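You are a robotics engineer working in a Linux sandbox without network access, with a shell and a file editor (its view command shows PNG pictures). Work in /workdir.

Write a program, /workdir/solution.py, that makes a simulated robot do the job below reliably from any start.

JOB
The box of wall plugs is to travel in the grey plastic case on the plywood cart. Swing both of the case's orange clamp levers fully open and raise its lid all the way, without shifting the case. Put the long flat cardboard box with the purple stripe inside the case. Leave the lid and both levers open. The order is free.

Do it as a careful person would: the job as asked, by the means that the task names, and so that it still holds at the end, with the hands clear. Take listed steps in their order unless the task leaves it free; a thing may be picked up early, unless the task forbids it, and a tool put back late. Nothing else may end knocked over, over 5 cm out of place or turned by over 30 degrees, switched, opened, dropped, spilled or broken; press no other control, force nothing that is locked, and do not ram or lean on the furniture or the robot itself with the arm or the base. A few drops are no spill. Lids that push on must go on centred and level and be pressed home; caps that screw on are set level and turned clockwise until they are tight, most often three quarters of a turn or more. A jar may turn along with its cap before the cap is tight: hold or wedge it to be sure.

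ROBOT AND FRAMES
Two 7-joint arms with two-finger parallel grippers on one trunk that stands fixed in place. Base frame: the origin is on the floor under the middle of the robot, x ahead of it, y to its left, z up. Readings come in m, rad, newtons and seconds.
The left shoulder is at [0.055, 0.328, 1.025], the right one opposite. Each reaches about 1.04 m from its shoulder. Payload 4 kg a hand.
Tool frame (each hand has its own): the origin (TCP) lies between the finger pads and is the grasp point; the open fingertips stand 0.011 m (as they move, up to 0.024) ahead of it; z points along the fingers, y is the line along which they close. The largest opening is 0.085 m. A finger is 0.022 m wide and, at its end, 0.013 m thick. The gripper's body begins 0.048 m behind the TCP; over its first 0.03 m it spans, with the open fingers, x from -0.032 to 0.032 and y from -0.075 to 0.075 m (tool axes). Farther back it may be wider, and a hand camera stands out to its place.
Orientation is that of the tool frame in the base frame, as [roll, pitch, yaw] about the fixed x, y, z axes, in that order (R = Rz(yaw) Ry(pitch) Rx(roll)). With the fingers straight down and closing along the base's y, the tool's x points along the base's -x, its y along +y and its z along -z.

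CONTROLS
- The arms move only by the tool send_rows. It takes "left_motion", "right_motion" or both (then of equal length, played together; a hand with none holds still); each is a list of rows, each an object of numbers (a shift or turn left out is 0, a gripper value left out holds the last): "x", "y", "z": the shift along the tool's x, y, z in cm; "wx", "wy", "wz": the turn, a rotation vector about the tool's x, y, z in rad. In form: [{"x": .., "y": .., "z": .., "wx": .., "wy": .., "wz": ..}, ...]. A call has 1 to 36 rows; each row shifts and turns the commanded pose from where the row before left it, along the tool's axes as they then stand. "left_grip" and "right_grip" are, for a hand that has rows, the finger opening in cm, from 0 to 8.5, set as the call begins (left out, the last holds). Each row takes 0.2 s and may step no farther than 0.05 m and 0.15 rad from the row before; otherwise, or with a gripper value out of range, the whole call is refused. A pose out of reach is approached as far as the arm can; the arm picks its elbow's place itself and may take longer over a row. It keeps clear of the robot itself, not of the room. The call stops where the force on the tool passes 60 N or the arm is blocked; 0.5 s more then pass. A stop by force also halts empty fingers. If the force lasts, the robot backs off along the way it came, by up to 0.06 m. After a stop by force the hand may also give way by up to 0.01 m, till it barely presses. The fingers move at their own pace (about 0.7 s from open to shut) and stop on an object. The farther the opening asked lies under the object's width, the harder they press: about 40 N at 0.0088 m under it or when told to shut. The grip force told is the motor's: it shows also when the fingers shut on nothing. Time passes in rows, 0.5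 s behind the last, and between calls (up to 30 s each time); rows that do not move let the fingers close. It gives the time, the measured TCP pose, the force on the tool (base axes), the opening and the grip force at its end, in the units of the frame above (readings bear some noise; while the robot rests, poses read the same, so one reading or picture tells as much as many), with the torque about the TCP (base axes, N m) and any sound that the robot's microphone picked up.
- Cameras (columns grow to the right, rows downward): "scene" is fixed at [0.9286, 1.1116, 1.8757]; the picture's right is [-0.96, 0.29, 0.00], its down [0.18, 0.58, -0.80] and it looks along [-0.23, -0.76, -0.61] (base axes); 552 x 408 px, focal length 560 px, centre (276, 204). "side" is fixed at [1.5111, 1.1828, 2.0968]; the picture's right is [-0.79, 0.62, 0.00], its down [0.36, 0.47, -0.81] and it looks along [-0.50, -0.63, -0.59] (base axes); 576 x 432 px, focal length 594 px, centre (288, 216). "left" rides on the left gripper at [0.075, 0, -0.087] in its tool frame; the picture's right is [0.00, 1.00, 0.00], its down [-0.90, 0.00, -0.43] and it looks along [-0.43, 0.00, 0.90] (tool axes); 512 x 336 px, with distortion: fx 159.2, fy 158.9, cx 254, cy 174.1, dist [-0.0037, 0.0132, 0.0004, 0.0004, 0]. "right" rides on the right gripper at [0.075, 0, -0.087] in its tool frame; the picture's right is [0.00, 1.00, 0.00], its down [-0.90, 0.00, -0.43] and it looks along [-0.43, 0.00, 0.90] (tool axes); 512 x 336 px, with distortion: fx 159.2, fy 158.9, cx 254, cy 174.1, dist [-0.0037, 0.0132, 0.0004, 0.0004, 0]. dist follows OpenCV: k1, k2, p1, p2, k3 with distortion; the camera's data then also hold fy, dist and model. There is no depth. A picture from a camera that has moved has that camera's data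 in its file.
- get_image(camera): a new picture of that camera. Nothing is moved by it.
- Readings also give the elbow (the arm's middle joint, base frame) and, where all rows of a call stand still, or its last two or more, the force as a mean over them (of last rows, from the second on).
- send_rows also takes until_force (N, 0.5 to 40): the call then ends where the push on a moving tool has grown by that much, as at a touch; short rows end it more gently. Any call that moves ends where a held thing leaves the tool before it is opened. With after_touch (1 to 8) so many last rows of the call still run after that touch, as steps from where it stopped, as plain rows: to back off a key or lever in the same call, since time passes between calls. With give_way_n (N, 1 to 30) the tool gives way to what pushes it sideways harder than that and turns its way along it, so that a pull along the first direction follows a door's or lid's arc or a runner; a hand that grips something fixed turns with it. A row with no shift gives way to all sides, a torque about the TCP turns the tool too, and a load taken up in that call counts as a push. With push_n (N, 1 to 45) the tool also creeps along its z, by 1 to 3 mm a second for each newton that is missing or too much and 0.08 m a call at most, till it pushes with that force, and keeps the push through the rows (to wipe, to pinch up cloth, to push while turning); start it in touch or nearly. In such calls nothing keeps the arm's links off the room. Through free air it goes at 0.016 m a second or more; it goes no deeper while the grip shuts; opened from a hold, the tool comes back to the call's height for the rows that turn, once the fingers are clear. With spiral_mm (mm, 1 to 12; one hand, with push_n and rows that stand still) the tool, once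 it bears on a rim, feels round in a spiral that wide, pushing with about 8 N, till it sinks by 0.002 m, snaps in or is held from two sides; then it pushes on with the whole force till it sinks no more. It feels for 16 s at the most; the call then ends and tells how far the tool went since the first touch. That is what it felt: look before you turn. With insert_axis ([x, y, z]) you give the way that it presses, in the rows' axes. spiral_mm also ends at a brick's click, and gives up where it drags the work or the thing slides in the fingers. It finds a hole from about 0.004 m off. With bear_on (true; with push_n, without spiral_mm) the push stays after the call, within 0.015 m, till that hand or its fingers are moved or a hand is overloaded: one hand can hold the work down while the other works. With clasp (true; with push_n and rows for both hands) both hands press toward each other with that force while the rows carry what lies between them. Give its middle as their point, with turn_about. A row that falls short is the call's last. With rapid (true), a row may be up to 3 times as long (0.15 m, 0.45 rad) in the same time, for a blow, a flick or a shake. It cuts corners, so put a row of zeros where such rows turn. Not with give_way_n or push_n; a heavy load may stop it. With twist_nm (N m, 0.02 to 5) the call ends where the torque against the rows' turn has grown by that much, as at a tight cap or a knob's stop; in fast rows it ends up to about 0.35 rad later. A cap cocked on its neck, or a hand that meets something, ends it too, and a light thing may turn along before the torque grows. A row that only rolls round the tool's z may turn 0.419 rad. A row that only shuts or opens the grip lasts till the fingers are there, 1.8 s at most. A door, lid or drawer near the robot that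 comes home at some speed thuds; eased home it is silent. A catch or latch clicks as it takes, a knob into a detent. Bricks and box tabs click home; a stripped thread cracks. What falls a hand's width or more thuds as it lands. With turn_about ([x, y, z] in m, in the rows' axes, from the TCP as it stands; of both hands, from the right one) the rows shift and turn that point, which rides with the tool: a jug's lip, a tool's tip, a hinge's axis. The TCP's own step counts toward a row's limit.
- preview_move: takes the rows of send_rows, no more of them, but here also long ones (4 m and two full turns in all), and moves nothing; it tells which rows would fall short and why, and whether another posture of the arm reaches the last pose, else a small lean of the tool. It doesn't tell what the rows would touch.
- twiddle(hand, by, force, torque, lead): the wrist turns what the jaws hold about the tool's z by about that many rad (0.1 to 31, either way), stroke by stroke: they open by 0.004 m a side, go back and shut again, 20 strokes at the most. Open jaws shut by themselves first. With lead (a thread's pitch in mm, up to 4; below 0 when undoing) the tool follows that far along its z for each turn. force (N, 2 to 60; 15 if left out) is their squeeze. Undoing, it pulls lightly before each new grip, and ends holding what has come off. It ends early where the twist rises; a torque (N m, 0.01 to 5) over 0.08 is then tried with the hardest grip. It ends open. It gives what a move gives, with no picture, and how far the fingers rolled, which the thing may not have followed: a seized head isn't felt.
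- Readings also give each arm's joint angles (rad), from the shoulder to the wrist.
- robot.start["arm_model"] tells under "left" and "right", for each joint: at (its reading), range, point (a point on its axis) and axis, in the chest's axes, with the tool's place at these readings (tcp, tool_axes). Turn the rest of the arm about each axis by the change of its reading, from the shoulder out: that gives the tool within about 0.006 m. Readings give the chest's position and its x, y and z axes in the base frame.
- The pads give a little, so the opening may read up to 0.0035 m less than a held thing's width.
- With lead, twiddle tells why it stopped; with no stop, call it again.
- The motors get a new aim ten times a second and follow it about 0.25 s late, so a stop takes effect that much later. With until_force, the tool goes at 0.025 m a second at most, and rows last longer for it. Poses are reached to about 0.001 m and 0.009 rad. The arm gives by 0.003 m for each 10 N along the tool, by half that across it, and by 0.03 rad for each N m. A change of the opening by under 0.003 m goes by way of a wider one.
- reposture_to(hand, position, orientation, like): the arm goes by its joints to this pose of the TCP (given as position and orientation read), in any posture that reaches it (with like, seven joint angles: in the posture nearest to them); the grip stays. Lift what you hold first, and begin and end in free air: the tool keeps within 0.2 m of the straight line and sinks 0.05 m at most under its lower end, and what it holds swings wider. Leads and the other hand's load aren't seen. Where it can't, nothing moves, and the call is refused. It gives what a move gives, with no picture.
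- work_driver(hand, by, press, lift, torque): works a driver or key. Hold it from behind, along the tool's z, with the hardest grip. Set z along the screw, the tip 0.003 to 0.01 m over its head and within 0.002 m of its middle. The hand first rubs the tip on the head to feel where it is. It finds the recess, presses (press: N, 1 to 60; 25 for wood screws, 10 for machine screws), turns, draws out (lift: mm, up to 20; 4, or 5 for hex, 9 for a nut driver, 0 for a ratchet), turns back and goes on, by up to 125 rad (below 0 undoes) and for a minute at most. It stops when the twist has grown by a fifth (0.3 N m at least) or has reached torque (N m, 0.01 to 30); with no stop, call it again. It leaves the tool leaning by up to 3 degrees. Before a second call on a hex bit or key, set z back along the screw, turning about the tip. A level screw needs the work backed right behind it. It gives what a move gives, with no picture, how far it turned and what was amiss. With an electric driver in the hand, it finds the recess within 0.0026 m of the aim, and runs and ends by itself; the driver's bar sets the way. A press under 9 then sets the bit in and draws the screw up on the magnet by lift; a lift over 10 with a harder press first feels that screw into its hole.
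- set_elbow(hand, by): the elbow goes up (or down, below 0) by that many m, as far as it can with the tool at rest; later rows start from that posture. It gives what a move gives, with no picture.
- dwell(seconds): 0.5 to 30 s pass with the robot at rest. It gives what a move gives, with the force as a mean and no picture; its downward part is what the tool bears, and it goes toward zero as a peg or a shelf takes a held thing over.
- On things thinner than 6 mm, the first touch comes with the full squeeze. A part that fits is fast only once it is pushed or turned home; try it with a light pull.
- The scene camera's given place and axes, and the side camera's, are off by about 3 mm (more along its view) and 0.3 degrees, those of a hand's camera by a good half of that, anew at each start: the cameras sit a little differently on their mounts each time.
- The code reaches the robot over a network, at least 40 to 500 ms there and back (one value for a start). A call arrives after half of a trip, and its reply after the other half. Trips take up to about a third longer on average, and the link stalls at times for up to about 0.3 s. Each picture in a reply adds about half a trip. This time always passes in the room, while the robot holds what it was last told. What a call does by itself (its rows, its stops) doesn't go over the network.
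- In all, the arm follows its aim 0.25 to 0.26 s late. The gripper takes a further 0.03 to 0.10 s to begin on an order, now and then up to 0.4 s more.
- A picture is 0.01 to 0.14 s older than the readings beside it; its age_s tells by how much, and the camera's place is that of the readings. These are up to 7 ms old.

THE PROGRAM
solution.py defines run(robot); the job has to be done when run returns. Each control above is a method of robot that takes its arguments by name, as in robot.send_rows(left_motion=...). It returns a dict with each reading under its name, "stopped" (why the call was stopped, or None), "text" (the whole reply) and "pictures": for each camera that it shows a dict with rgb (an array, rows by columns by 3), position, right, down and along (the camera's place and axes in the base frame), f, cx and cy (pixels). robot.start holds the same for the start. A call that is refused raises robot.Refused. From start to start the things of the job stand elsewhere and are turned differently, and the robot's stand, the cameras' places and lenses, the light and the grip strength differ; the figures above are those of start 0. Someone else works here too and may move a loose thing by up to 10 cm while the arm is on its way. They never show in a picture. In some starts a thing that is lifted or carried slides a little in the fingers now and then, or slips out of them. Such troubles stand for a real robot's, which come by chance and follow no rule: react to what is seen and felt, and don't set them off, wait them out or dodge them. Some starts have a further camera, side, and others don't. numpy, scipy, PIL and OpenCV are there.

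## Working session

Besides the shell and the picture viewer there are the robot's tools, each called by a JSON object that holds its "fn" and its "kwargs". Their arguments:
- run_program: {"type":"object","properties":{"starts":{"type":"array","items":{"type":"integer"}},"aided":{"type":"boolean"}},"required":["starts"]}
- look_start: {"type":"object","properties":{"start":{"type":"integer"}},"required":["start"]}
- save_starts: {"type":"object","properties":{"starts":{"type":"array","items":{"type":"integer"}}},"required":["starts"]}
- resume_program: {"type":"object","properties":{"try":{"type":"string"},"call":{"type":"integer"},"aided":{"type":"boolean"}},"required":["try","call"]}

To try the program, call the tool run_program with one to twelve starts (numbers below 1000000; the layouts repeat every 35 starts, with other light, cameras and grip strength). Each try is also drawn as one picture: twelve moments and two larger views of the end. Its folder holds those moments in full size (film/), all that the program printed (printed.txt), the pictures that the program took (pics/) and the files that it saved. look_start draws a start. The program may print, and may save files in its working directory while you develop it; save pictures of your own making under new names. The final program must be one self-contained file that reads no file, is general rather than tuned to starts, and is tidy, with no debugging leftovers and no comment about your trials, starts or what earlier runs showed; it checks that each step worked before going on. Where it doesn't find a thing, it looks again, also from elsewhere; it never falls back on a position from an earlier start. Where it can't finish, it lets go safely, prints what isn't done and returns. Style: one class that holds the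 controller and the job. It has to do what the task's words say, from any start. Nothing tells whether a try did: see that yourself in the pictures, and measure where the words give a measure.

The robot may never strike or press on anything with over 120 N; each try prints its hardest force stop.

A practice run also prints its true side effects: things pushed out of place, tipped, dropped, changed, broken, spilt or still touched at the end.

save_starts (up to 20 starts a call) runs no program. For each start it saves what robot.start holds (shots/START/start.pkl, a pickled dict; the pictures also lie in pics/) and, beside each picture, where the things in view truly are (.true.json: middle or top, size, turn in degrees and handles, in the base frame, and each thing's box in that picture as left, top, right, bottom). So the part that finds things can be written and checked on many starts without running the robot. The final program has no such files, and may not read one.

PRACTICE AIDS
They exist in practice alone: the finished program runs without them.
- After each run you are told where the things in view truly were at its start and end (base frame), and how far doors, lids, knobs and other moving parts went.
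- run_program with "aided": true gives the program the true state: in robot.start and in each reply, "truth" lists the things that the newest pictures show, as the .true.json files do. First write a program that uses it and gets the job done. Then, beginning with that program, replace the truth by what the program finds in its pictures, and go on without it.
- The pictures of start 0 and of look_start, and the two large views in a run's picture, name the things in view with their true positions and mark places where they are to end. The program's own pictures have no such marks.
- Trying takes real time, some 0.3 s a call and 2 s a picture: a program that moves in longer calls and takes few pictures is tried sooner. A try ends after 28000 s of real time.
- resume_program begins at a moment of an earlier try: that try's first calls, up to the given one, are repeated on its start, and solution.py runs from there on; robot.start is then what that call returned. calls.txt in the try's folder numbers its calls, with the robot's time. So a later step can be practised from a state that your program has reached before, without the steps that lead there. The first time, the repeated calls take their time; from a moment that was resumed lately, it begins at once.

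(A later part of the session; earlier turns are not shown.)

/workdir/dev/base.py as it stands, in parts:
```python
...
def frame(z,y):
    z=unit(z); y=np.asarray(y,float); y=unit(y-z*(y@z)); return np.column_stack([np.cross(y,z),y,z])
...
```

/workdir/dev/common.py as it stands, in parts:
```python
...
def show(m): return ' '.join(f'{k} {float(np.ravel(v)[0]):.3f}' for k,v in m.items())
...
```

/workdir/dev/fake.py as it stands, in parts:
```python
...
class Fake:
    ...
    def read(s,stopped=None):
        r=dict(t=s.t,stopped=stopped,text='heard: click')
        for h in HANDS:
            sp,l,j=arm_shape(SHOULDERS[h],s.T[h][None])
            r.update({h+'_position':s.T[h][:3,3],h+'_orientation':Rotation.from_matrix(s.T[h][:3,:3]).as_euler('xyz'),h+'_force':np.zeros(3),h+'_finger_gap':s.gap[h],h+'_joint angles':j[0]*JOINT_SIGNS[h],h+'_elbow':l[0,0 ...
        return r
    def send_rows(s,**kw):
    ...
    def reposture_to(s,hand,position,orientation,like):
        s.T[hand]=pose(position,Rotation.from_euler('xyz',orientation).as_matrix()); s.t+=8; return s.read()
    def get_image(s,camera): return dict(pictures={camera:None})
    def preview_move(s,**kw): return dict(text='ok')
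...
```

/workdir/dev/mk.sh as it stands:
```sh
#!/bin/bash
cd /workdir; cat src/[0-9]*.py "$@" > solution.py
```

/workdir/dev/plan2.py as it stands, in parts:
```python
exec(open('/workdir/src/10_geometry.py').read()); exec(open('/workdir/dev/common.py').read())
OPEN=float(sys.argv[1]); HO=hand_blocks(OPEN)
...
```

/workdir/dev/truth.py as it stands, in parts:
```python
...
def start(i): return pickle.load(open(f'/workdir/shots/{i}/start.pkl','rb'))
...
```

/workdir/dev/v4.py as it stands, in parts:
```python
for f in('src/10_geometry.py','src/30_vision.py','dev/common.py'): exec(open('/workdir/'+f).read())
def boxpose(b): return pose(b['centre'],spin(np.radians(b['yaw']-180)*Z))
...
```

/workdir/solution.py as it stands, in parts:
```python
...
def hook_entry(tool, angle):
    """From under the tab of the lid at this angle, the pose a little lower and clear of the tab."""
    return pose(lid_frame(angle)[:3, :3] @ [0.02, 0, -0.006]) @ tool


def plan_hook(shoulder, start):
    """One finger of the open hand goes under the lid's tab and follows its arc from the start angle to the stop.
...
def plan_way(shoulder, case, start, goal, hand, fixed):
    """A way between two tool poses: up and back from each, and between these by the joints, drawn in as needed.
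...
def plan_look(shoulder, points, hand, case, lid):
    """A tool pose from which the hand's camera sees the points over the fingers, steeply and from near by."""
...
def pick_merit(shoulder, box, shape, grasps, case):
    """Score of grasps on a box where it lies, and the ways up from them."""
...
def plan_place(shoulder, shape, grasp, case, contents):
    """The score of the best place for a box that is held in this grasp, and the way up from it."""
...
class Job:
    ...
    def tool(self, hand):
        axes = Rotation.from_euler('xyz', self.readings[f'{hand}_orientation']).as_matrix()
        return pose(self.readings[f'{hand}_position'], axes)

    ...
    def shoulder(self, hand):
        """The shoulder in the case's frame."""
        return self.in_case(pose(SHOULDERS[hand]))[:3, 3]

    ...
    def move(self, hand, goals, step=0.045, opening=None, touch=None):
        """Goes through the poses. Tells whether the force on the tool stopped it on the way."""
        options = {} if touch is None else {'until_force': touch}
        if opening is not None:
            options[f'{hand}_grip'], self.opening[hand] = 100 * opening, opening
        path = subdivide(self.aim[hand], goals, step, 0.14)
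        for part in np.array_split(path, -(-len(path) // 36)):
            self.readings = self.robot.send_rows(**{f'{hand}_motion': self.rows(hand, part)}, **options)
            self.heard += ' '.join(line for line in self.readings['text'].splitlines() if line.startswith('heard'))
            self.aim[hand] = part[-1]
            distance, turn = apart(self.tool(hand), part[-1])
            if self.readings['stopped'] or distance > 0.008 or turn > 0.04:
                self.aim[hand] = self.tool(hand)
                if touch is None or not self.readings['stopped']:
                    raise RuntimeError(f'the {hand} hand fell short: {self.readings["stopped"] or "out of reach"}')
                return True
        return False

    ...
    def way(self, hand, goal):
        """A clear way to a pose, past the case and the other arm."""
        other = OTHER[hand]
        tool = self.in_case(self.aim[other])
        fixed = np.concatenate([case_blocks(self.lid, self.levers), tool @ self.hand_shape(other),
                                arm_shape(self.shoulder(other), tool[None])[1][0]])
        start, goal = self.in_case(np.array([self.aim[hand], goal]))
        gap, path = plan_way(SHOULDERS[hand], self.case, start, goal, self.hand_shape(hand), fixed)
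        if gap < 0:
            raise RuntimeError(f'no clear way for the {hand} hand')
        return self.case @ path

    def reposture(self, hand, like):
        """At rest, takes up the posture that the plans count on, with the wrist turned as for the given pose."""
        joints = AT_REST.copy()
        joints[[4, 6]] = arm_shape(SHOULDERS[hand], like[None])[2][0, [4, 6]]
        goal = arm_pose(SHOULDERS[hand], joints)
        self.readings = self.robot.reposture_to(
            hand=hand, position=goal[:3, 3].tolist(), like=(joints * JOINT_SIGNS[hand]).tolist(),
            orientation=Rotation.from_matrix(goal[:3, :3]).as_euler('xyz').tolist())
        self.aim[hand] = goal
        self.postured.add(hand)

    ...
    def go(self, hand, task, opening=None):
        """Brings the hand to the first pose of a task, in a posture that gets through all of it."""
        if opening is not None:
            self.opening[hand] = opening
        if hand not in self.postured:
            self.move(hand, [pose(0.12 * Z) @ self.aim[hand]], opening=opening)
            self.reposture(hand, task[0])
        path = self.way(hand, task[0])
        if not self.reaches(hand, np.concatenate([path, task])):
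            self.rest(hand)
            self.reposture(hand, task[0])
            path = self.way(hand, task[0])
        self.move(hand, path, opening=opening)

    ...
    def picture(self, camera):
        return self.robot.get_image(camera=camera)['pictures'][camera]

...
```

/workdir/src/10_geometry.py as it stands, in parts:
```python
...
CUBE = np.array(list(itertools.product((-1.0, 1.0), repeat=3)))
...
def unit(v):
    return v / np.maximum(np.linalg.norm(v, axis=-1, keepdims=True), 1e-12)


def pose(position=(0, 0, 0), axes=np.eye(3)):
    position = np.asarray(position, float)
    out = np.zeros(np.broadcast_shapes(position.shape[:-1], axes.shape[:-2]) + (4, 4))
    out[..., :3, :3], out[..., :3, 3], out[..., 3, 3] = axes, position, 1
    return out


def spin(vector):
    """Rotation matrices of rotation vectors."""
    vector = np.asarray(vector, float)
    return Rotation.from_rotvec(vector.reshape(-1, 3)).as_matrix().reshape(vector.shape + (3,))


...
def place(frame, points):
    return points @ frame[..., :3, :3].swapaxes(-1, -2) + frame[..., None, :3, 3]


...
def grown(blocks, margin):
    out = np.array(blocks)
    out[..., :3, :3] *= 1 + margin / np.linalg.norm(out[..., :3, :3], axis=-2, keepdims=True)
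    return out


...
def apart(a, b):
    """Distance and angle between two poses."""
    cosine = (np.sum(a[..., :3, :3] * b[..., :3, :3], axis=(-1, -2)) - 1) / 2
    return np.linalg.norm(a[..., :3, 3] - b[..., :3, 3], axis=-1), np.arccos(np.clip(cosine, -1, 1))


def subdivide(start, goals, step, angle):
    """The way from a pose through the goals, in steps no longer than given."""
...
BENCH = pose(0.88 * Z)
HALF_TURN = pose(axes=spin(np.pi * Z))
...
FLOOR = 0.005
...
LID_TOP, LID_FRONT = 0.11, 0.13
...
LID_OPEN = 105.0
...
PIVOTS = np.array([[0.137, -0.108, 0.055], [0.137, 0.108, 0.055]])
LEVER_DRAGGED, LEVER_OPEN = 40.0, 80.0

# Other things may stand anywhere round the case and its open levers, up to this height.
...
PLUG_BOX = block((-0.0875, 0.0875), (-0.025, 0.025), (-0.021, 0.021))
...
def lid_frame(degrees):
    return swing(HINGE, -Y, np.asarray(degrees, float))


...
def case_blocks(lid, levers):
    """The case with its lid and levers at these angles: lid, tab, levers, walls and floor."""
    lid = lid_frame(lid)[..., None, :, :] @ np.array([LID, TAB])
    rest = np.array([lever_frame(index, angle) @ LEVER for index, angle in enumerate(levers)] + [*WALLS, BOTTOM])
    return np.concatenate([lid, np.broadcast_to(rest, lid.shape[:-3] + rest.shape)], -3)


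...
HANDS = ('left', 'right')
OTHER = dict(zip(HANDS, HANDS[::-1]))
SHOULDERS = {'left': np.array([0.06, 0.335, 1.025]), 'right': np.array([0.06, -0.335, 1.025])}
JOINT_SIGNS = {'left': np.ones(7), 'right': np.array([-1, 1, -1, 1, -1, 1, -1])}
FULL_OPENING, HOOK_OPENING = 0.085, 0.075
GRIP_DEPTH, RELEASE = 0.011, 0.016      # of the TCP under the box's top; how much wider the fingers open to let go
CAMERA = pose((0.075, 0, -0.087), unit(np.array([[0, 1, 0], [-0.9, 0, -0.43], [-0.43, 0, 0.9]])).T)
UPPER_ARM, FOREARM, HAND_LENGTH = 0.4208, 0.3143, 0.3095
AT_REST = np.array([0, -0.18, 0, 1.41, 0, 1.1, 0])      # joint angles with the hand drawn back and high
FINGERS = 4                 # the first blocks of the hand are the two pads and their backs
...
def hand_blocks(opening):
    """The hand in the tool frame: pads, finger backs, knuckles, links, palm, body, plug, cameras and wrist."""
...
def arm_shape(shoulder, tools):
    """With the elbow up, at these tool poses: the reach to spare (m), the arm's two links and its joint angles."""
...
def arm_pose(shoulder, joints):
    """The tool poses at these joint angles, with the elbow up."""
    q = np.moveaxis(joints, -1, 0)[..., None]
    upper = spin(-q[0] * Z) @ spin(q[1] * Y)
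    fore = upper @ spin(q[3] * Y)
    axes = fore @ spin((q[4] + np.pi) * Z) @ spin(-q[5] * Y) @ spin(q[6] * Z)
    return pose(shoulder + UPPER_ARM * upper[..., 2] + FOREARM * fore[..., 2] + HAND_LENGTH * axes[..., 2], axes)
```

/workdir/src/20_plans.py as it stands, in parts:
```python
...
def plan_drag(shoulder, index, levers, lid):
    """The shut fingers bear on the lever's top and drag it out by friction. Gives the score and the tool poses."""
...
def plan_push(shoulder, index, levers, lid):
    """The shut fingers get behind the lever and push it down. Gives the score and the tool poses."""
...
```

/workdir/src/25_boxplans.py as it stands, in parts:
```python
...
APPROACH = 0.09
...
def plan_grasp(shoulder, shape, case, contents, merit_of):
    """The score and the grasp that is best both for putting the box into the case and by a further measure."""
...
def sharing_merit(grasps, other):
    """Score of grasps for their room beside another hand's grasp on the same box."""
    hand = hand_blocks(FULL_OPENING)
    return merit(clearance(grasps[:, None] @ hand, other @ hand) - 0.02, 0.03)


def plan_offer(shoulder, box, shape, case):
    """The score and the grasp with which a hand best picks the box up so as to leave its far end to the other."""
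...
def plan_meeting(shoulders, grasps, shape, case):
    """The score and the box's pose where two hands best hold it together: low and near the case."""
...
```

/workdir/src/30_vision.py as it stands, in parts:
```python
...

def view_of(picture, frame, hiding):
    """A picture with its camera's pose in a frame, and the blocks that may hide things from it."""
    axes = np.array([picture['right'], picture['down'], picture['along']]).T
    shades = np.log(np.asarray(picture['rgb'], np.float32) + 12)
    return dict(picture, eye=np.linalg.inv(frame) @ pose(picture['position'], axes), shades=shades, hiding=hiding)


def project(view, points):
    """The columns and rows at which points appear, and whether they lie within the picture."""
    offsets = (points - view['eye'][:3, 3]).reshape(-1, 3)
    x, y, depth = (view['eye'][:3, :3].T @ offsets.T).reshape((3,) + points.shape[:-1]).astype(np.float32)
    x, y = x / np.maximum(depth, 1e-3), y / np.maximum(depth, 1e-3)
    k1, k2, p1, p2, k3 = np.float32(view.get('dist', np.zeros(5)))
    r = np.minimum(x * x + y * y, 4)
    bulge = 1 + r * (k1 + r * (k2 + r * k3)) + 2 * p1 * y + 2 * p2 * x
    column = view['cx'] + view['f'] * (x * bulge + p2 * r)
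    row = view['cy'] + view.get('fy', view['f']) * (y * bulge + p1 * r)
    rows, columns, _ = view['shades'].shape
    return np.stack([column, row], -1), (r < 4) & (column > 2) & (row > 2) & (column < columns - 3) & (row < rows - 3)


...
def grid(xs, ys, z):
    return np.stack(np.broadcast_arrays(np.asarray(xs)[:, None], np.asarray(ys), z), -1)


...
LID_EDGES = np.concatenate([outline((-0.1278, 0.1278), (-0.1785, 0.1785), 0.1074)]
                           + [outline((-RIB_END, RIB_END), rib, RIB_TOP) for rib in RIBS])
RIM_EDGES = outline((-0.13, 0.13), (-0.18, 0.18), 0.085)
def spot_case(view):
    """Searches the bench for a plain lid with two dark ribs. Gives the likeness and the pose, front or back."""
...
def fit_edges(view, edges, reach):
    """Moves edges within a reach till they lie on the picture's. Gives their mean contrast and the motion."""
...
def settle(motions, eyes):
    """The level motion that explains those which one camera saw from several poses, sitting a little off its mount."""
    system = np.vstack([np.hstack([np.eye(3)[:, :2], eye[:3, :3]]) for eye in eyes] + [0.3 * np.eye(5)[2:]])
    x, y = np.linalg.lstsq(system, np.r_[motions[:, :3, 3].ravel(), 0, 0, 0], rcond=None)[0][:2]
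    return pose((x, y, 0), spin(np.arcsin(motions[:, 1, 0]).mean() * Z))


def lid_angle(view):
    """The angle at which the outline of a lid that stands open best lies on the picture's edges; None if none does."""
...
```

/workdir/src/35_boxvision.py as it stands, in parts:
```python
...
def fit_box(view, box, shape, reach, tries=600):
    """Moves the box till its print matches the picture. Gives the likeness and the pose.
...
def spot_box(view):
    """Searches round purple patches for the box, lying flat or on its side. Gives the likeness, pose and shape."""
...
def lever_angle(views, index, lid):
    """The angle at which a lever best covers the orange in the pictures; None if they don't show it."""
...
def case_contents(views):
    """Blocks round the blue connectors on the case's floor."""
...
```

```bash
cd /workdir && python - <<'E'
s=open('src/30_vision.py').read()
a=s.index('def view_of'); b=s.index('def project')
s=s[:a]+'''def view_of(picture, hiding):
    """A picture with its camera's pose, and with the blocks that may hide things from it."""
    axes = np.array([picture['right'], picture['down'], picture['along']]).T
    shades = np.log(np.asarray(picture['rgb'], np.float32) + 12)
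    return dict(picture, eye=pose(picture['position'], axes), shades=shades, hiding=hiding)


def within(frame, view):
    """The same view, told in another frame."""
    return dict(view, eye=np.linalg.inv(frame) @ view['eye'], hiding=np.linalg.inv(frame) @ view['hiding'])


'''+s[b:]
open('src/30_vision.py','w').write(s)
E
cat > src/40_job.py <<'E'


# ---------------------------------------------------------------- the controller and the job

ATTEMPTS = 10
LOOKOUTS = grid((0.8, 0.5), (0.3, 0, -0.3), 1.0).reshape(-1, 3)


class Job:
    """Each step checks its outcome and raises RuntimeError where it failed; the job then looks afresh and goes on."""

    def __init__(self, robot):
        self.robot = robot
        self.readings = robot.start
        self.fixed_cameras = [camera for camera in robot.start['pictures'] if camera not in HANDS]
        self.aim = {hand: self.tool(hand) for hand in HANDS}
        self.opening = {hand: FULL_OPENING for hand in HANDS}
        self.postured = set()
        self.heard = ''
        self.case = pose(-X) @ BENCH        # out of the way until it is found
        self.lid, self.levers = 0.0, [0.0, 0.0]
        self.contents = None
        self.box, self.shape = None, PLUG_BOX       # the box's pose where it was last known to be
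        self.holder, self.grasp = None, None        # the hand that holds the box, and its pose in the box's frame
        self.way_up = None                          # from a place where that hand can set the box down
        self.stowed = False

    # ---- moving

    def tool(self, hand):
        axes = Rotation.from_euler('xyz', self.readings[f'{hand}_orientation']).as_matrix()
        return pose(self.readings[f'{hand}_position'], axes)

    def in_case(self, poses):
        return np.linalg.inv(self.case) @ poses

    def shoulder(self, hand):
        """The shoulder in the case's frame."""
        return self.in_case(pose(SHOULDERS[hand]))[:3, 3]

    def case_shape(self):
        return case_blocks(self.lid, self.levers)

    def hand_shape(self, hand):
        blocks = hand_blocks(self.opening[hand])
        return np.concatenate([[np.linalg.inv(self.grasp) @ self.shape], blocks]) if hand == self.holder else blocks

    def arm_links(self, hand):
        return arm_shape(SHOULDERS[hand], self.aim[hand][None])[1][0]

    def rows(self, hand, path):
        steps = np.linalg.inv(np.concatenate([[self.aim[hand]], path[:-1]])) @ path
        numbers = np.hstack([100 * steps[:, :3, 3], Rotation.from_matrix(steps[:, :3, :3]).as_rotvec()])
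        return [dict(zip(('x', 'y', 'z', 'wx', 'wy', 'wz'), row)) for row in numbers.tolist()]

    def move(self, hand, goals, step=0.045, opening=None, touch=None):
        """Goes through the poses. Tells whether a touch of the given force ended the way."""
        options = {} if touch is None else {'until_force': touch}
        if opening is not None:
            options[f'{hand}_grip'], self.opening[hand] = 100 * opening, opening
        path = subdivide(self.aim[hand], goals, step, 0.14)
        for part in np.array_split(path, -(-len(path) // 36)):
            self.readings = self.robot.send_rows(**{f'{hand}_motion': self.rows(hand, part)}, **options)
            self.heard += ' '.join(line for line in self.readings['text'].splitlines() if line.startswith('heard'))
            distance, turn = apart(self.tool(hand), part[-1])
            stopped = self.readings['stopped'] or (distance > 0.012 or turn > 0.06) and 'it fell short'
            self.aim[hand] = self.tool(hand) if stopped else part[-1]
            self.check_hold()
            if stopped and (touch is None or not self.readings['stopped']):
                raise RuntimeError(f'the {hand} hand was stopped: {stopped}')
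            if stopped:
                return True
        return False

    def grip(self, hand, opening):
        self.move(hand, [self.aim[hand]], opening=opening)

    def way(self, hand, goal):
        """A clear way to a pose, past the case and the other arm."""
        other = OTHER[hand]
        fixed = self.in_case(np.concatenate([self.aim[other] @ self.hand_shape(other), self.arm_links(other)]))
        gap, path = plan_way(SHOULDERS[hand], self.case, *self.in_case(np.array([self.aim[hand], goal])),
                             self.hand_shape(hand), np.concatenate([self.case_shape(), fixed]))
        if gap < 0:
            raise RuntimeError(f'there is no clear way for the {hand} hand')
        return self.case @ path

    def reposture(self, hand, like):
        """At rest, takes up the posture that the plans count on, with the wrist turned as for the given pose."""
        joints = AT_REST.copy()
        joints[[4, 6]] = arm_shape(SHOULDERS[hand], like[None])[2][0, [4, 6]]
        goal = arm_pose(SHOULDERS[hand], joints)
        self.readings = self.robot.reposture_to(
            hand=hand, position=goal[:3, 3].tolist(), like=(joints * JOINT_SIGNS[hand]).tolist(),
            orientation=Rotation.from_matrix(goal[:3, :3]).as_euler('xyz').tolist())
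        self.aim[hand] = self.tool(hand)
        self.postured.add(hand)

    def rest(self, hand):
        goal = arm_pose(SHOULDERS[hand], AT_REST)
        if hand in self.postured and hand != self.holder and apart(self.aim[hand], goal)[0] > 0.01:
            self.move(hand, self.way(hand, goal))

    def reaches(self, hand, path):
        picks = np.unique(np.linspace(0, len(path) - 1, 36).round().astype(int))
        return 'short' not in self.robot.preview_move(**{f'{hand}_motion': self.rows(hand, path[picks])})['text']

    def go(self, hand, task, opening=None):
        """Brings the hand to the first pose of a task, in a posture that gets through all of it."""
        self.rest(OTHER[hand])
        if opening is not None:
            self.opening[hand] = opening
        if hand not in self.postured:
            self.move(hand, [pose(0.12 * Z) @ self.aim[hand]], opening=opening)
            self.reposture(hand, task[0])
        path = self.way(hand, task[0])
        if hand != self.holder and not self.reaches(hand, np.concatenate([path, task])):
            self.rest(hand)
            self.reposture(hand, task[0])
            path = self.way(hand, task[0])
        self.move(hand, path, opening=opening)

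    def best_hand(self, plan):
        """The free hand for which a plan, made from its name, scores best; the score; the plan."""
        plans = {hand: plan(hand) for hand in HANDS if hand != self.holder}
        hand = max(plans, key=lambda hand: plans[hand][0] + 0.5 * (apart(self.aim[hand], self.case)[0] < 0.4))
        return (hand, *plans[hand])

    # ---- looking

    def view(self, camera):
        """A new picture, in the base frame."""
        hiding = [self.case @ grown(self.case_shape()[:int(self.lid > 0)], -0.004)]
        for hand in HANDS:
            blocks = np.concatenate([hand_blocks(self.opening[hand]), hand_blocks(FULL_OPENING)[FINGERS:2 * FINGERS]])
            hiding += [grown(self.aim[hand] @ blocks, 0.004), self.arm_links(hand)]
        return view_of(self.robot.get_image(camera=camera)['pictures'][camera], np.concatenate(hiding))

    def look(self, points, hand=None, rolls=(-60, 60)):
        """A view from a hand that is brought over the points, which are given in the case's frame."""
        def plan(hand):
            return plan_look(self.shoulder(hand), points, self.hand_shape(hand), self.case_shape(), self.lid, rolls)

        hand, _, tool = self.best_hand(plan) if hand is None else (hand, *plan(hand))
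        self.go(hand, self.case @ tool[None])
        return self.view(hand)

    def scout(self, *spots):
        """Views of the bench, in its frame: from the fixed cameras, then from a hand over one spot after another."""
        for camera in self.fixed_cameras:
            yield within(BENCH, self.view(camera))
        for spot in (*spots, *LOOKOUTS):
            yield within(BENCH, self.look(place(self.in_case(pose(spot)), CUBE * [0.1, 0.1, 0])))

    def survey(self):
        """Finds the case, and how its lid and levers stand."""
        for hand in HANDS:
            self.rest(hand)
        for view in self.scout():
            likeness, guess = spot_case(view)
            if likeness > 0.6 and self.measure_case(BENCH @ guess):
                return
            if likeness <= 0.6 and self.lid > 0 and self.measure_lid(within(np.linalg.inv(BENCH) @ self.case, view)):
                return
        raise RuntimeError('the case is not to be seen')

    def measure_case(self, guess):
        """Measures the shut case from two views, between which the camera turns half round, and finds its front."""
        self.case, self.lid = guess, 0.0
        hand = min(HANDS, key=lambda hand: np.linalg.norm(self.shoulder(hand)))
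        corners = CUBE[1::2] * [0.12, 0.14, LID_TOP]
        views = [within(guess, self.look(corners, hand, rolls)) for rolls in ((-100, -70), (70, 100))]
        matches, motions = zip(*[fit_edges(view, LID_EDGES, 0.025) for view in views])
        if min(matches) < 0.42 or apart(*motions)[0] > 0.02:
            return False
        motion = settle(np.array(motions), [view['eye'] for view in views])
        for turned in (motion, motion @ HALF_TURN):
            seen = [lever_angle([within(turned, view) for view in views], index, 0) for index in (0, 1)]
            if None not in seen:
                self.case = guess @ turned
                for index, angle in enumerate(seen):
                    self.note_lever(index, angle)
                return True
        return False

    def measure_lid(self, view):
        """Tells whether the view shows the case in its place with the lid up, and notes how far that stands open."""
        match, motion = fit_edges(view, RIM_EDGES, 0.012)
        angle = lid_angle(within(motion, view))
        if match < 0.45 or angle is None:
            return False
        if self.lid < LID_OPEN:
            self.lid = LID_OPEN if angle > LID_OPEN - 2 else angle - 2
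        return True

    def note_lever(self, index, angle):
        """A lever counts as fully open once it was pushed all the way and no picture denies it."""
        if self.levers[index] < LEVER_OPEN or angle < 66:
            self.levers[index] = 0 if angle < 8 else min(angle, 70)

    def see_lever(self, index):
        for rolls in ((-60, 60), (60, 100), (-100, -60)):
            view = within(self.case, self.look(PIVOTS[index] + (CUBE + X + Z) * 0.03, rolls=rolls))
            angle = lever_angle([view], index, self.lid)
            if angle is not None:
                return self.note_lever(index, angle)
        raise RuntimeError('a lever is not to be seen')

    def check_case(self, hand):
        edges = RIM_EDGES if self.lid else LID_EDGES
        views = (within(self.case, self.view(camera)) for camera in (hand, *self.fixed_cameras))
        if not any(fit_edges(view, edges, 0.01)[0] > 0.45 for view in views):
            raise RuntimeError('the case is no longer where it was')

    # ---- levers and lid

    def drag_lever(self, index):
        hand, _, path = self.best_hand(lambda hand: plan_drag(self.shoulder(hand), index, self.levers, self.lid))
        path = self.case @ path
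        self.go(hand, np.concatenate([pose(HOVER * Z) @ path[:1], path]), opening=0)
        self.check_case(hand)
        if not self.move(hand, pose(-0.006 * Z) @ path[:1], step=0.004, touch=2.5):
            raise RuntimeError('the fingers did not meet the lever')
        self.move(hand, pose(-np.outer(BEARING, Z)) @ path, step=0.005)
        self.move(hand, pose(HOVER * Z) @ path[-1:], step=0.008)
        self.levers[index] = LEVER_DRAGGED

    def best_push(self, index, lid):
        return self.best_hand(lambda hand: plan_push(self.shoulder(hand), index, self.levers, lid))

    def push_lever(self, index, hand, path):
        path = self.case @ path
        self.go(hand, np.concatenate([pose(HOVER * Z) @ path[:1], path[:5]]), opening=0)
        self.heard = ''
        if self.move(hand, path[:1], step=0.004, touch=4):
            self.move(hand, pose(HOVER * Z) @ path[:1], step=0.008)
        else:
            self.move(hand, path[1:5], step=0.005)
            for further in path[5:]:
                if 'click' not in self.heard:
                    self.move(hand, [further], step=0.002)
            self.move(hand, [pose(HOVER * Z) @ path[2]], step=0.01)
            self.levers[index] = LEVER_OPEN
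        if 'click' not in self.heard:
            self.see_lever(index)

    def open_lever(self, index):
        """Opens a lever fully; or, where the rest is better reached with the lid up, only till it frees the lid."""
        for _ in range(4):
            if self.levers[index] == LEVER_OPEN:
                return
            if self.levers[index] < LEVER_FREE:
                self.drag_lever(index)
            hand, value, path = self.best_push(index, self.lid)
            if self.lid == 0 and value < -1 and value < self.best_push(index, LID_OPEN)[1] - 0.8:
                self.see_lever(index)
                if self.levers[index] >= LEVER_FREE:
                    return
            else:
                self.push_lever(index, hand, path)
        if self.levers[index] < LEVER_OPEN:
            raise RuntimeError('a lever does not open')

    def raise_lid(self):
        hand, _, arc = self.best_hand(lambda hand: plan_hook(self.shoulder(hand), self.lid, self.levers))
        entry = self.case @ hook_entry(arc[0], self.lid)
        under = self.case @ pose(lid_frame(self.lid)[:3, :3] @ [0, 0, -0.006]) @ arc[0]
        clear = self.case @ hook_entry(hook_entry(arc[-3], LID_OPEN), LID_OPEN)
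        arc = self.case @ arc
        self.go(hand, np.concatenate([[entry], arc]), opening=HOOK_OPENING)
        self.check_case(hand)
        if self.move(hand, [under], step=0.005, touch=3) or self.move(hand, arc[:2], step=0.005, touch=6):
            self.move(hand, [under, entry], step=0.005)
            raise RuntimeError('the lid does not come up')
        self.lid = 90.0
        self.move(hand, arc[2:-1])
        at_its_stop = self.move(hand, arc[-1:], step=0.0012, touch=1.8)
        self.move(hand, [arc[-3], clear], step=0.01)
        if not at_its_stop:
            raise RuntimeError("the lid's stop was not felt")
        self.lid = LID_OPEN

    def open_case(self):
        order = sorted((0, 1), key=lambda index: min(np.linalg.norm(self.shoulder(hand) - PIVOTS[index]) for hand in HANDS))
        if self.lid < LID_OPEN:
            for index in order:
                self.open_lever(index)
            self.raise_lid()
        for index in order:
            self.open_lever(index)

    # ---- the box

    def look_inside(self):
        view = within(self.case, self.look(CUBE[1::2] * [0.12, 0.17, FLOOR]))
        if fit_edges(view, RIM_EDGES, 0.012)[0] < 0.42:
            raise RuntimeError('the open case is not seen where it was')
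        return view

    def find_box(self):
        """Finds the box from afar, and measures it from near by."""
        for view in self.scout(*([] if self.box is None else [self.box[:3, 3], self.case[:3, 3]])):
            likeness, box, shape = spot_box(view)
            if likeness > 0.65:
                near = self.look(place(self.in_case(BENCH @ box) @ shape, CUBE))
                likeness, box, shape = spot_box(within(BENCH, near))
                if likeness > 0.8:
                    self.box, self.shape = BENCH @ box, shape
                    return
        raise RuntimeError('the box is not to be seen')

    def box_is_inside(self):
        corners = place(self.in_case(self.box) @ self.shape, CUBE)
        return (np.abs(corners) < [0.132, 0.182, 0.09]).all()

    def check_hold(self):
        if self.holder and self.readings[f'{self.holder}_finger_gap'] < 2 * self.shape[1, 1] - 0.006:
            self.box, self.holder = self.aim[self.holder] @ np.linalg.inv(self.grasp), None
            raise RuntimeError('the box slipped out of the fingers')

    def close_on_box(self, hand, grasp):
        width = 2 * self.shape[1, 1]
        self.grip(hand, width - SQUEEZE)
        if abs(self.readings[f'{hand}_finger_gap'] - width) > 0.005:
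            self.grip(hand, FULL_OPENING)
            raise RuntimeError('the fingers did not take the box')
        self.holder, self.grasp = hand, grasp

    def choose_pick(self):
        """The hand that picks the box up, the box's pose with its x away from that hand's shoulder, and the grasp."""
        box, case = self.in_case(self.box), self.case_shape()
        boxes = {hand: box if (box[:3, 3] - self.shoulder(hand)) @ box[:3, 0] > 0 else box @ HALF_TURN for hand in HANDS}
        hand, offered, offer = self.best_hand(lambda hand: plan_offer(self.shoulder(hand), boxes[hand], self.shape, case))
        alone, grasp = plan_grasp(self.shoulder(hand), self.shape, case, self.contents,
                                  lambda grasps: pick_merit(self.shoulder(hand), boxes[hand], self.shape, grasps, case)[0])
        if alone < offered - 1.5 and alone < offered - 1.5 + self.plan_taking(OTHER[hand], offer)[0]:
            grasp = offer
        return hand, boxes[hand], grasp

    def pick_up(self):
        hand, box, grasp = self.choose_pick()
        for _ in range(3):
            way_up = pick_merit(self.shoulder(hand), box, self.shape, grasp[None], self.case_shape())[1][0]
            self.go(hand, self.case @ way_up[::-1], opening=FULL_OPENING)
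            likeness, seen = fit_box(within(self.case, self.view(hand)), box, self.shape, [0.012, 0.012, 0, 0.012, 5])
            if likeness < 0.8:
                raise RuntimeError('the box is no longer where it was')
            motion, (distance, turn) = seen @ np.linalg.inv(box), apart(seen, box)
            box = seen
            if distance < 0.01 and turn < 0.07:
                break
        self.way_up = self.case @ motion @ way_up
        if self.move(hand, self.way_up[::-1], step=0.005, touch=5):
            self.move(hand, self.way_up[-1:], step=0.01)
            raise RuntimeError('the fingers met something on their way to the box')
        self.close_on_box(hand, grasp)
        self.move(hand, self.way_up[1:], step=0.01)

    def plan_taking(self, taker, given):
        """The score and the grasp with which a hand takes the box from the other's grasp."""
        value, grasp = plan_grasp(self.shoulder(taker), self.shape, self.case_shape(), self.contents,
                                  lambda grasps: sharing_merit(grasps, HALF_TURN @ given))
        return value, HALF_TURN @ grasp

    def hand_over(self, grasp):
        giver, taker = self.holder, OTHER[self.holder]
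        shoulders = np.array([self.shoulder(giver), self.shoulder(taker)])
        box = self.case @ plan_meeting(shoulders, [self.grasp, grasp], self.shape, self.case_shape())[1]
        self.go(giver, [box @ self.grasp])
        self.go(taker, box @ grasp @ pose(np.outer([-APPROACH, 0], Z)), opening=FULL_OPENING)
        likeness, seen = fit_box(self.view(taker), box, self.shape, [0.03, 0.008, 0.015, 0.005, 3, 15])
        if likeness < 0.75:
            raise RuntimeError('the box is not seen in the hand')
        self.grasp = np.linalg.inv(seen) @ self.aim[giver]
        if sharing_merit(grasp[None], self.grasp)[0] < -0.9:
            raise RuntimeError('the box has slid in the fingers')
        approach = seen @ grasp @ pose(np.outer([-APPROACH, 0], Z))
        if self.move(taker, approach, step=0.005, touch=4):
            self.move(taker, approach[:1], step=0.01)
            raise RuntimeError('the fingers met something on their way to the box')
        self.close_on_box(taker, grasp)
        self.grip(giver, FULL_OPENING)
        self.move(giver, [self.aim[giver] @ pose(-APPROACH * Z)], step=0.015)

    def set_down(self):
        """Lowers the box till it rests, lets go and rises again."""
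        hand, way_up = self.holder, self.way_up
        self.go(hand, way_up[::-1])
        self.move(hand, [way_up[1], pose(-0.015 * Z) @ way_up[0]], step=0.004, touch=5)
        self.box, self.holder = self.aim[hand] @ np.linalg.inv(self.grasp), None
        self.grip(hand, 2 * self.shape[1, 1] + RELEASE)
        self.move(hand, way_up[1:], step=0.015)

    def plan_stowing(self):
        return plan_place(self.shoulder(self.holder), self.shape, self.grasp, self.case_shape(), self.contents)

    def stow_box(self):
        if self.contents is None:
            self.contents = case_contents([self.look_inside()])
        if self.holder is None:
            self.find_box()
            if self.box_is_inside():
                return
            self.pick_up()
        value, way_up = self.plan_stowing()
        if value < -2:
            other_value, grasp = self.plan_taking(OTHER[self.holder], self.grasp)
            if other_value > value + 1:
                self.hand_over(grasp)
                value, way_up = self.plan_stowing()
        self.way_up = self.case @ way_up
        self.set_down()
        likeness, seen = fit_box(self.look_inside(), self.in_case(self.box), self.shape, [0.03, 0.015, 0.015, 0, 8])
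        self.box = self.case @ seen
        if likeness < 0.75 or not self.box_is_inside():
            raise RuntimeError('the box is not seen inside the case')

    # ---- the job

    def run(self):
        for _ in range(ATTEMPTS):
            try:
                if self.holder is None:
                    self.survey()
                    self.open_case()
                self.stow_box()
                self.stowed = True
                break
            except (RuntimeError, self.robot.Refused) as trouble:
                print(f'Trying again: {trouble}.')
        if self.holder:
            self.set_down()
        for hand in HANDS:
            self.rest(hand)
        print('done', self.stowed, self.lid, self.levers)


def run(robot):
    Job(robot).run()
E
python - <<'E'
s=open('/workdir/src/10_geometry.py').read()
s=s.replace("LEVER_DRAGGED, LEVER_OPEN = 40.0, 80.0\n","LEVER_FREE, LEVER_DRAGGED, LEVER_OPEN = 30.0, 40.0, 80.0\n")
s=s.replace("CAMERA = pose(","""SQUEEZE = 0.008             # the opening asked for lies this far under the box's width
HOVER = 0.014               # of the fingers over a lever
BEARING = [0.008, 0.0075, 0.006, 0.004, 0.002]      # how far the aim lies under the lever's top along the drag
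CAMERA = pose(""")
open('/workdir/src/10_geometry.py','w').write(s)
E
cat > dev/aid.py <<'E'

import time,sys,pickle
np.set_printoptions(suppress=True,precision=3,linewidth=200)
def log(*a):
    with open('log.txt','a') as f: print(*a,file=f)
def true_case(T):
    l=T['wiring case lid']; a=T['wiring case first catch']; b=T['wiring case second catch']
    v=unit(np.array(b['pivot'])-a['pivot']); u=np.array([v[1],-v[0],0.])
    m=(np.array(b['pivot'])+a['pivot'])/2
    if u@(m-l['pivot'])<0: u=-u
    d=m-l['pivot']; yaw=np.arctan2(u[1],u[0])+0.6*np.arcsin(np.cross(u,d/np.linalg.norm(d[:2]))[2])
    u=np.array([np.cos(yaw),np.sin(yaw),0]); c=(2*(m-0.137*u)+np.array(l['pivot'])+0.134*u)/3
    return pose([c[0],c[1],0.88],spin(yaw*Z))
def short(M): return '[%s|%s]'%(' '.join('%.1f'%v for v in 1000*M[:3,3]),' '.join('%.1f'%v for v in np.degrees(Rotation.from_matrix(M[:3,:3]).as_rotvec())))
class Spy:
    """dev: logs each call"""
    def __init__(s,robot): s.r=robot; s.start=robot.start; s.Refused=robot.Refused; s.truth={}; s.note(robot.start); s.job=None; s.n=0
    def note(s,res):
        for t in res.get('truth') or []: s.truth[t['name']]=t
    def state(s):
        T=s.truth; j=s.job
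        try:
            b=T['wall plug box']; E=np.linalg.inv(j.case)@true_case(T)
            out=[[T[k]['now'] for k in('wiring case first catch','wiring case second catch','wiring case lid')],'C[%.1f %.1f %.1f]'%(*1000*E[:2,3],np.degrees(np.arctan2(E[1,0],E[0,0]))),b['centre'],b['yaw'],b['tilt']]
            if j.holder: out+=['inhand',np.round(1000*(j.grasp@np.linalg.inv(j.tool(j.holder))@np.r_[b['centre'],1])[:3]).astype(int)]
            return out
        except KeyError: return ''
    def __getattr__(s,name):
        def call(**kw):
            who=[]; f=sys._getframe(1)
            while f and len(who)<3:
                if f.f_code.co_name not in('move','view','<module>','<genexpr>','<listcomp>','run','wrapped'): who.append(f.f_code.co_name)
                f=f.f_back
            who='<'.join(who)
            try: res=getattr(s.r,name)(**kw)
            except s.Refused as e: log('  REFUSED',name,who,e); raise
            s.note(res); j=s.job
            if name=='preview_move':
                if 'short' in res['text']: log('  preview',res['text'][:400])
            elif name=='get_image':
                s.n+=1
                pickle.dump(dict(pic=res['pictures'][kw['camera']],camera=kw['camera'],truth=dict(s.truth),who=who,readings={k:v for k,v in j.readings.items() if k!='pictures'},job={k:v for k,v in j.__dict__.items() if k not in('robot','readings')}),open('p%02d_%s.pkl'%(s.n,kw['camera']),'wb')); log('  pic',s.n,kw['camera'],who)
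            else:
                j.readings=res
                h=kw.get('hand') or ('left' if 'left_motion' in kw else 'right')
                T=j.tool(h); L=np.linalg.inv(j.case)@T
                sp,links,q=arm_shape(SHOULDERS[h],T[None]); el=links[0,0,:3,3]*2-SHOULDERS[h]
                snd=[l[:110] for l in res['text'].split('\n') if not l.startswith(('t:','left','right','chest'))]
                log('%5.1f'%res['t'],h[0],who,len(kw.get(h+'_motion',[])),np.round(L[:3,3]*1000).astype(int),'F',np.round(j.case[:3,:3].T@res[h+'_force'],1),'g%.0f'%(1000*res[h+'_finger_gap']),'el%d'%(1000*np.linalg.norm(res[h+'_elbow']-el)),'sp%.0f'%(1000*sp[0]),*s.state(),*snd)
            return res
        return call
def traced(name,show):
    f=globals()[name]
    def wrapped(*a,**k):
        t=time.process_time(); r=f(*a,**k)
        if sys._getframe(1).f_code.co_name!='spot_box': log('    >',name,show(r,a),'%.1fs'%(time.process_time()-t))
        return r
    globals()[name]=wrapped
for _n in('plan_drag','plan_push','plan_hook','plan_look','plan_place','plan_meeting'): traced(_n,lambda r,a:'%.1f'%r[0])
for _n in('plan_grasp','plan_offer'): traced(_n,lambda r,a:'%.1f (%d,%d)'%(r[0],1000*r[1][0,3],np.degrees(np.arccos(abs(r[1][0,2])))))
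traced('plan_way',lambda r,a:'gap %d'%(1000*r[0]))
traced('spot_case',lambda r,a:'%.2f'%r[0]); traced('fit_edges',lambda r,a:'%.2f %s'%(r[0],short(r[1])))
traced('spot_box',lambda r,a:'%.2f %s %s'%(r[0],short(BENCH@r[1]),'flat' if r[2] is PLUG_BOX else 'SIDE'))
traced('fit_box',lambda r,a:'%.2f %s'%(r[0],short(np.linalg.inv(a[1])@r[1])))
for _n in('lever_angle','lid_angle'): traced(_n,lambda r,a:r)
traced('case_contents',lambda r,a:len(r)-1)
_print=print
def print(*a,**k):
    _print(*a,**k)
    if 'file' not in k: log('PRINT',*a)
def spied(robot):
    spy=Spy(robot); job=Job(spy); spy.job=job; return spy,job
def run(robot):
    spied(robot)[1].run()
E
dev/mk.sh dev/aid.py && python -m pyflakes solution.py 2>/dev/null | head; python -c "exec(open('solution.py').read())"
```

```text
(no output)
```

{"fn": "run_program", "kwargs": {"starts": [22,3], "aided": true}}

```text
start 22: the program ran to its end; ended at 269 s after 83 calls; force stops 0; side effects: none; picture: runs/018_start22/film.png
truly, at the start (base frame, m): wiring case first catch middle [0.819, -0.185, 0.959], turned to 0.0 degrees (shut 0.0, open 80.0); wiring case second catch middle [0.966, -0.027, 0.959], turned to 0.0 degrees (shut 0.0, open 80.0); wiring case lid middle [0.792, -0.013, 0.978], turned to -0.0 degrees (shut 0.0, open 105.0); wall plug box middle [0.86, 0.407, 1.026], turned 175.0 degrees; cover cap bag middle [0.524, 0.38, 0.974]; hinge pack middle [0.511, 0.373, 0.921], turned -139.0 degrees; fittings carton middle [0.555, 0.322, 0.929], turned -139.0 degrees; lid middle [0.659, 0.317, 1.08], turned -135.0 degrees; shelf pin bag middle [0.543, 0.224, 0.901]; hand wipe tub middle [0.659, 0.317, 0.982], turned -135.0 degrees; spirit level middle [0.576, 0.654,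 0.914], turned -132.0 degrees; wall plug middle [0.672, 0.544, 0.885], turned -85.0 degrees
truly, at the end (base frame, m): wiring case first catch middle [0.836, -0.201, 0.939], turned to 80.0 degrees (shut 0.0, open 80.0); wiring case second catch middle [0.983, -0.043, 0.939], turned to 79.9 degrees (shut 0.0, open 80.0); wiring case lid middle [0.668, 0.102, 1.106], turned to 105.0 degrees (shut 0.0, open 105.0); wall plug box middle [0.753, 0.044, 0.906], turned 64.0 degrees; wiring case top [0.791, -0.012, 0.885], turned 47.0 degrees; lid middle [0.659, 0.317, 1.08], turned -135.0 degrees; cover cap bag middle [0.524, 0.38, 0.974]; hand wipe tub middle [0.659, 0.317, 0.982], turned -135.0 degrees; hinge pack middle [0.511, 0.373, 0.921], turned -139.0 degrees; fittings carton middle [0.555, 0.322, 0.929], turned -139.0 degrees; shelf pin bag middle [0.543, 0.224, 0.901]
truly, parts that move: wiring case first catch turns from 0 (shut) to 80 (open) degrees: 0 at the start, 0 to 80 on the way, 80 at the end; wiring case second catch turns from 0 (shut) to 80 (open) degrees: 0 at the start, 0 to 79.9 on the way, 79.9 at the end; wiring case lid turns from 0 (shut) to 105 (open) degrees: -0 at the start, -0 to 105 on the way, 105 at the end; sander switch slides from 0 (shut) to 14 (open) mm: 0 at the start, 0 to 0 on the way, 0 at the end; sander battery release key turns from 0 (shut) to 12 (open) degrees: -0 at the start, -0 to -0 on the way, -0 at the end; drill driver chuck turns from 0 (shut) to 360 (open) degrees: -0 at the start, -0 to -0 on the way, -0 at the end; drill driver trigger slides from 0 (shut) to 8 (open) mm: -0 at the start, -0 to -0 on the way, -0 at the end
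Trying again: the box has slid in the fingers.
done True 105.0 [80.0, 80.0]

start 3: the program ran to its end; ended at 228 s after 68 calls; force stops 0; side effects: none; picture: runs/018_start3/film.png
truly, at the start (base frame, m): wiring case first catch middle [0.526, -0.13, 0.959], turned to 0.0 degrees (shut 0.0, open 80.0); wiring case second catch middle [0.679, -0.283, 0.959], turned to 0.0 degrees (shut 0.0, open 80.0); wiring case lid middle [0.699, -0.109, 0.978], turned to -0.0 degrees (shut 0.0, open 105.0); wall plug box middle [0.896, 0.372, 1.026], turned 175.0 degrees; cover cap bag middle [0.559, 0.345, 0.974]; hinge pack middle [0.546, 0.338, 0.921], turned -139.0 degrees; fittings carton middle [0.59, 0.286, 0.929], turned -139.0 degrees; lid middle [0.694, 0.281, 1.08], turned -135.0 degrees; shelf pin bag middle [0.578, 0.189, 0.901]; hand wipe tub middle [0.694, 0.281, 0.982], turned -135.0 degrees; spirit level middle [0.612, 0.619, 0.914], turned -132.0 degrees
truly, at the end (base frame, m): wiring case first catch middle [0.518, -0.146, 0.939], turned to 80.0 degrees (shut 0.0, open 80.0); wiring case second catch middle [0.662, -0.307, 0.939], turned to 80.0 degrees (shut 0.0, open 80.0); wiring case lid middle [0.832, -0.011, 1.108], turned to 102.4 degrees (shut 0.0, open 105.0); wall plug box middle [0.679, -0.06, 0.906], turned -166.0 degrees; wiring case top [0.711, -0.119, 0.885], turned -48.0 degrees; lid middle [0.694, 0.281, 1.08], turned -135.0 degrees; cover cap bag middle [0.559, 0.345, 0.974]; hand wipe tub middle [0.694, 0.281, 0.982], turned -135.0 degrees; hinge pack middle [0.546, 0.338, 0.921], turned -139.0 degrees; fittings carton middle [0.59, 0.286, 0.929], turned -139.0 degrees
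truly, parts that move: wiring case first catch turns from 0 (shut) to 80 (open) degrees: 0 at the start, 0 to 80 on the way, 80 at the end; wiring case second catch turns from 0 (shut) to 80 (open) degrees: 0 at the start, 0 to 80 on the way, 80 at the end; wiring case lid turns from 0 (shut) to 105 (open) degrees: -0 at the start, -0 to 105 on the way, 102.4 at the end; sander switch slides from 0 (shut) to 14 (open) mm: 0 at the start, 0 to 0 on the way, 0 at the end; drill driver chuck turns from 0 (shut) to 360 (open) degrees: -0 at the start, -0 to -0 on the way, -0 at the end
Trying again: there is no clear way for the left hand.
done True 105.0 [80.0, 80.0]
```

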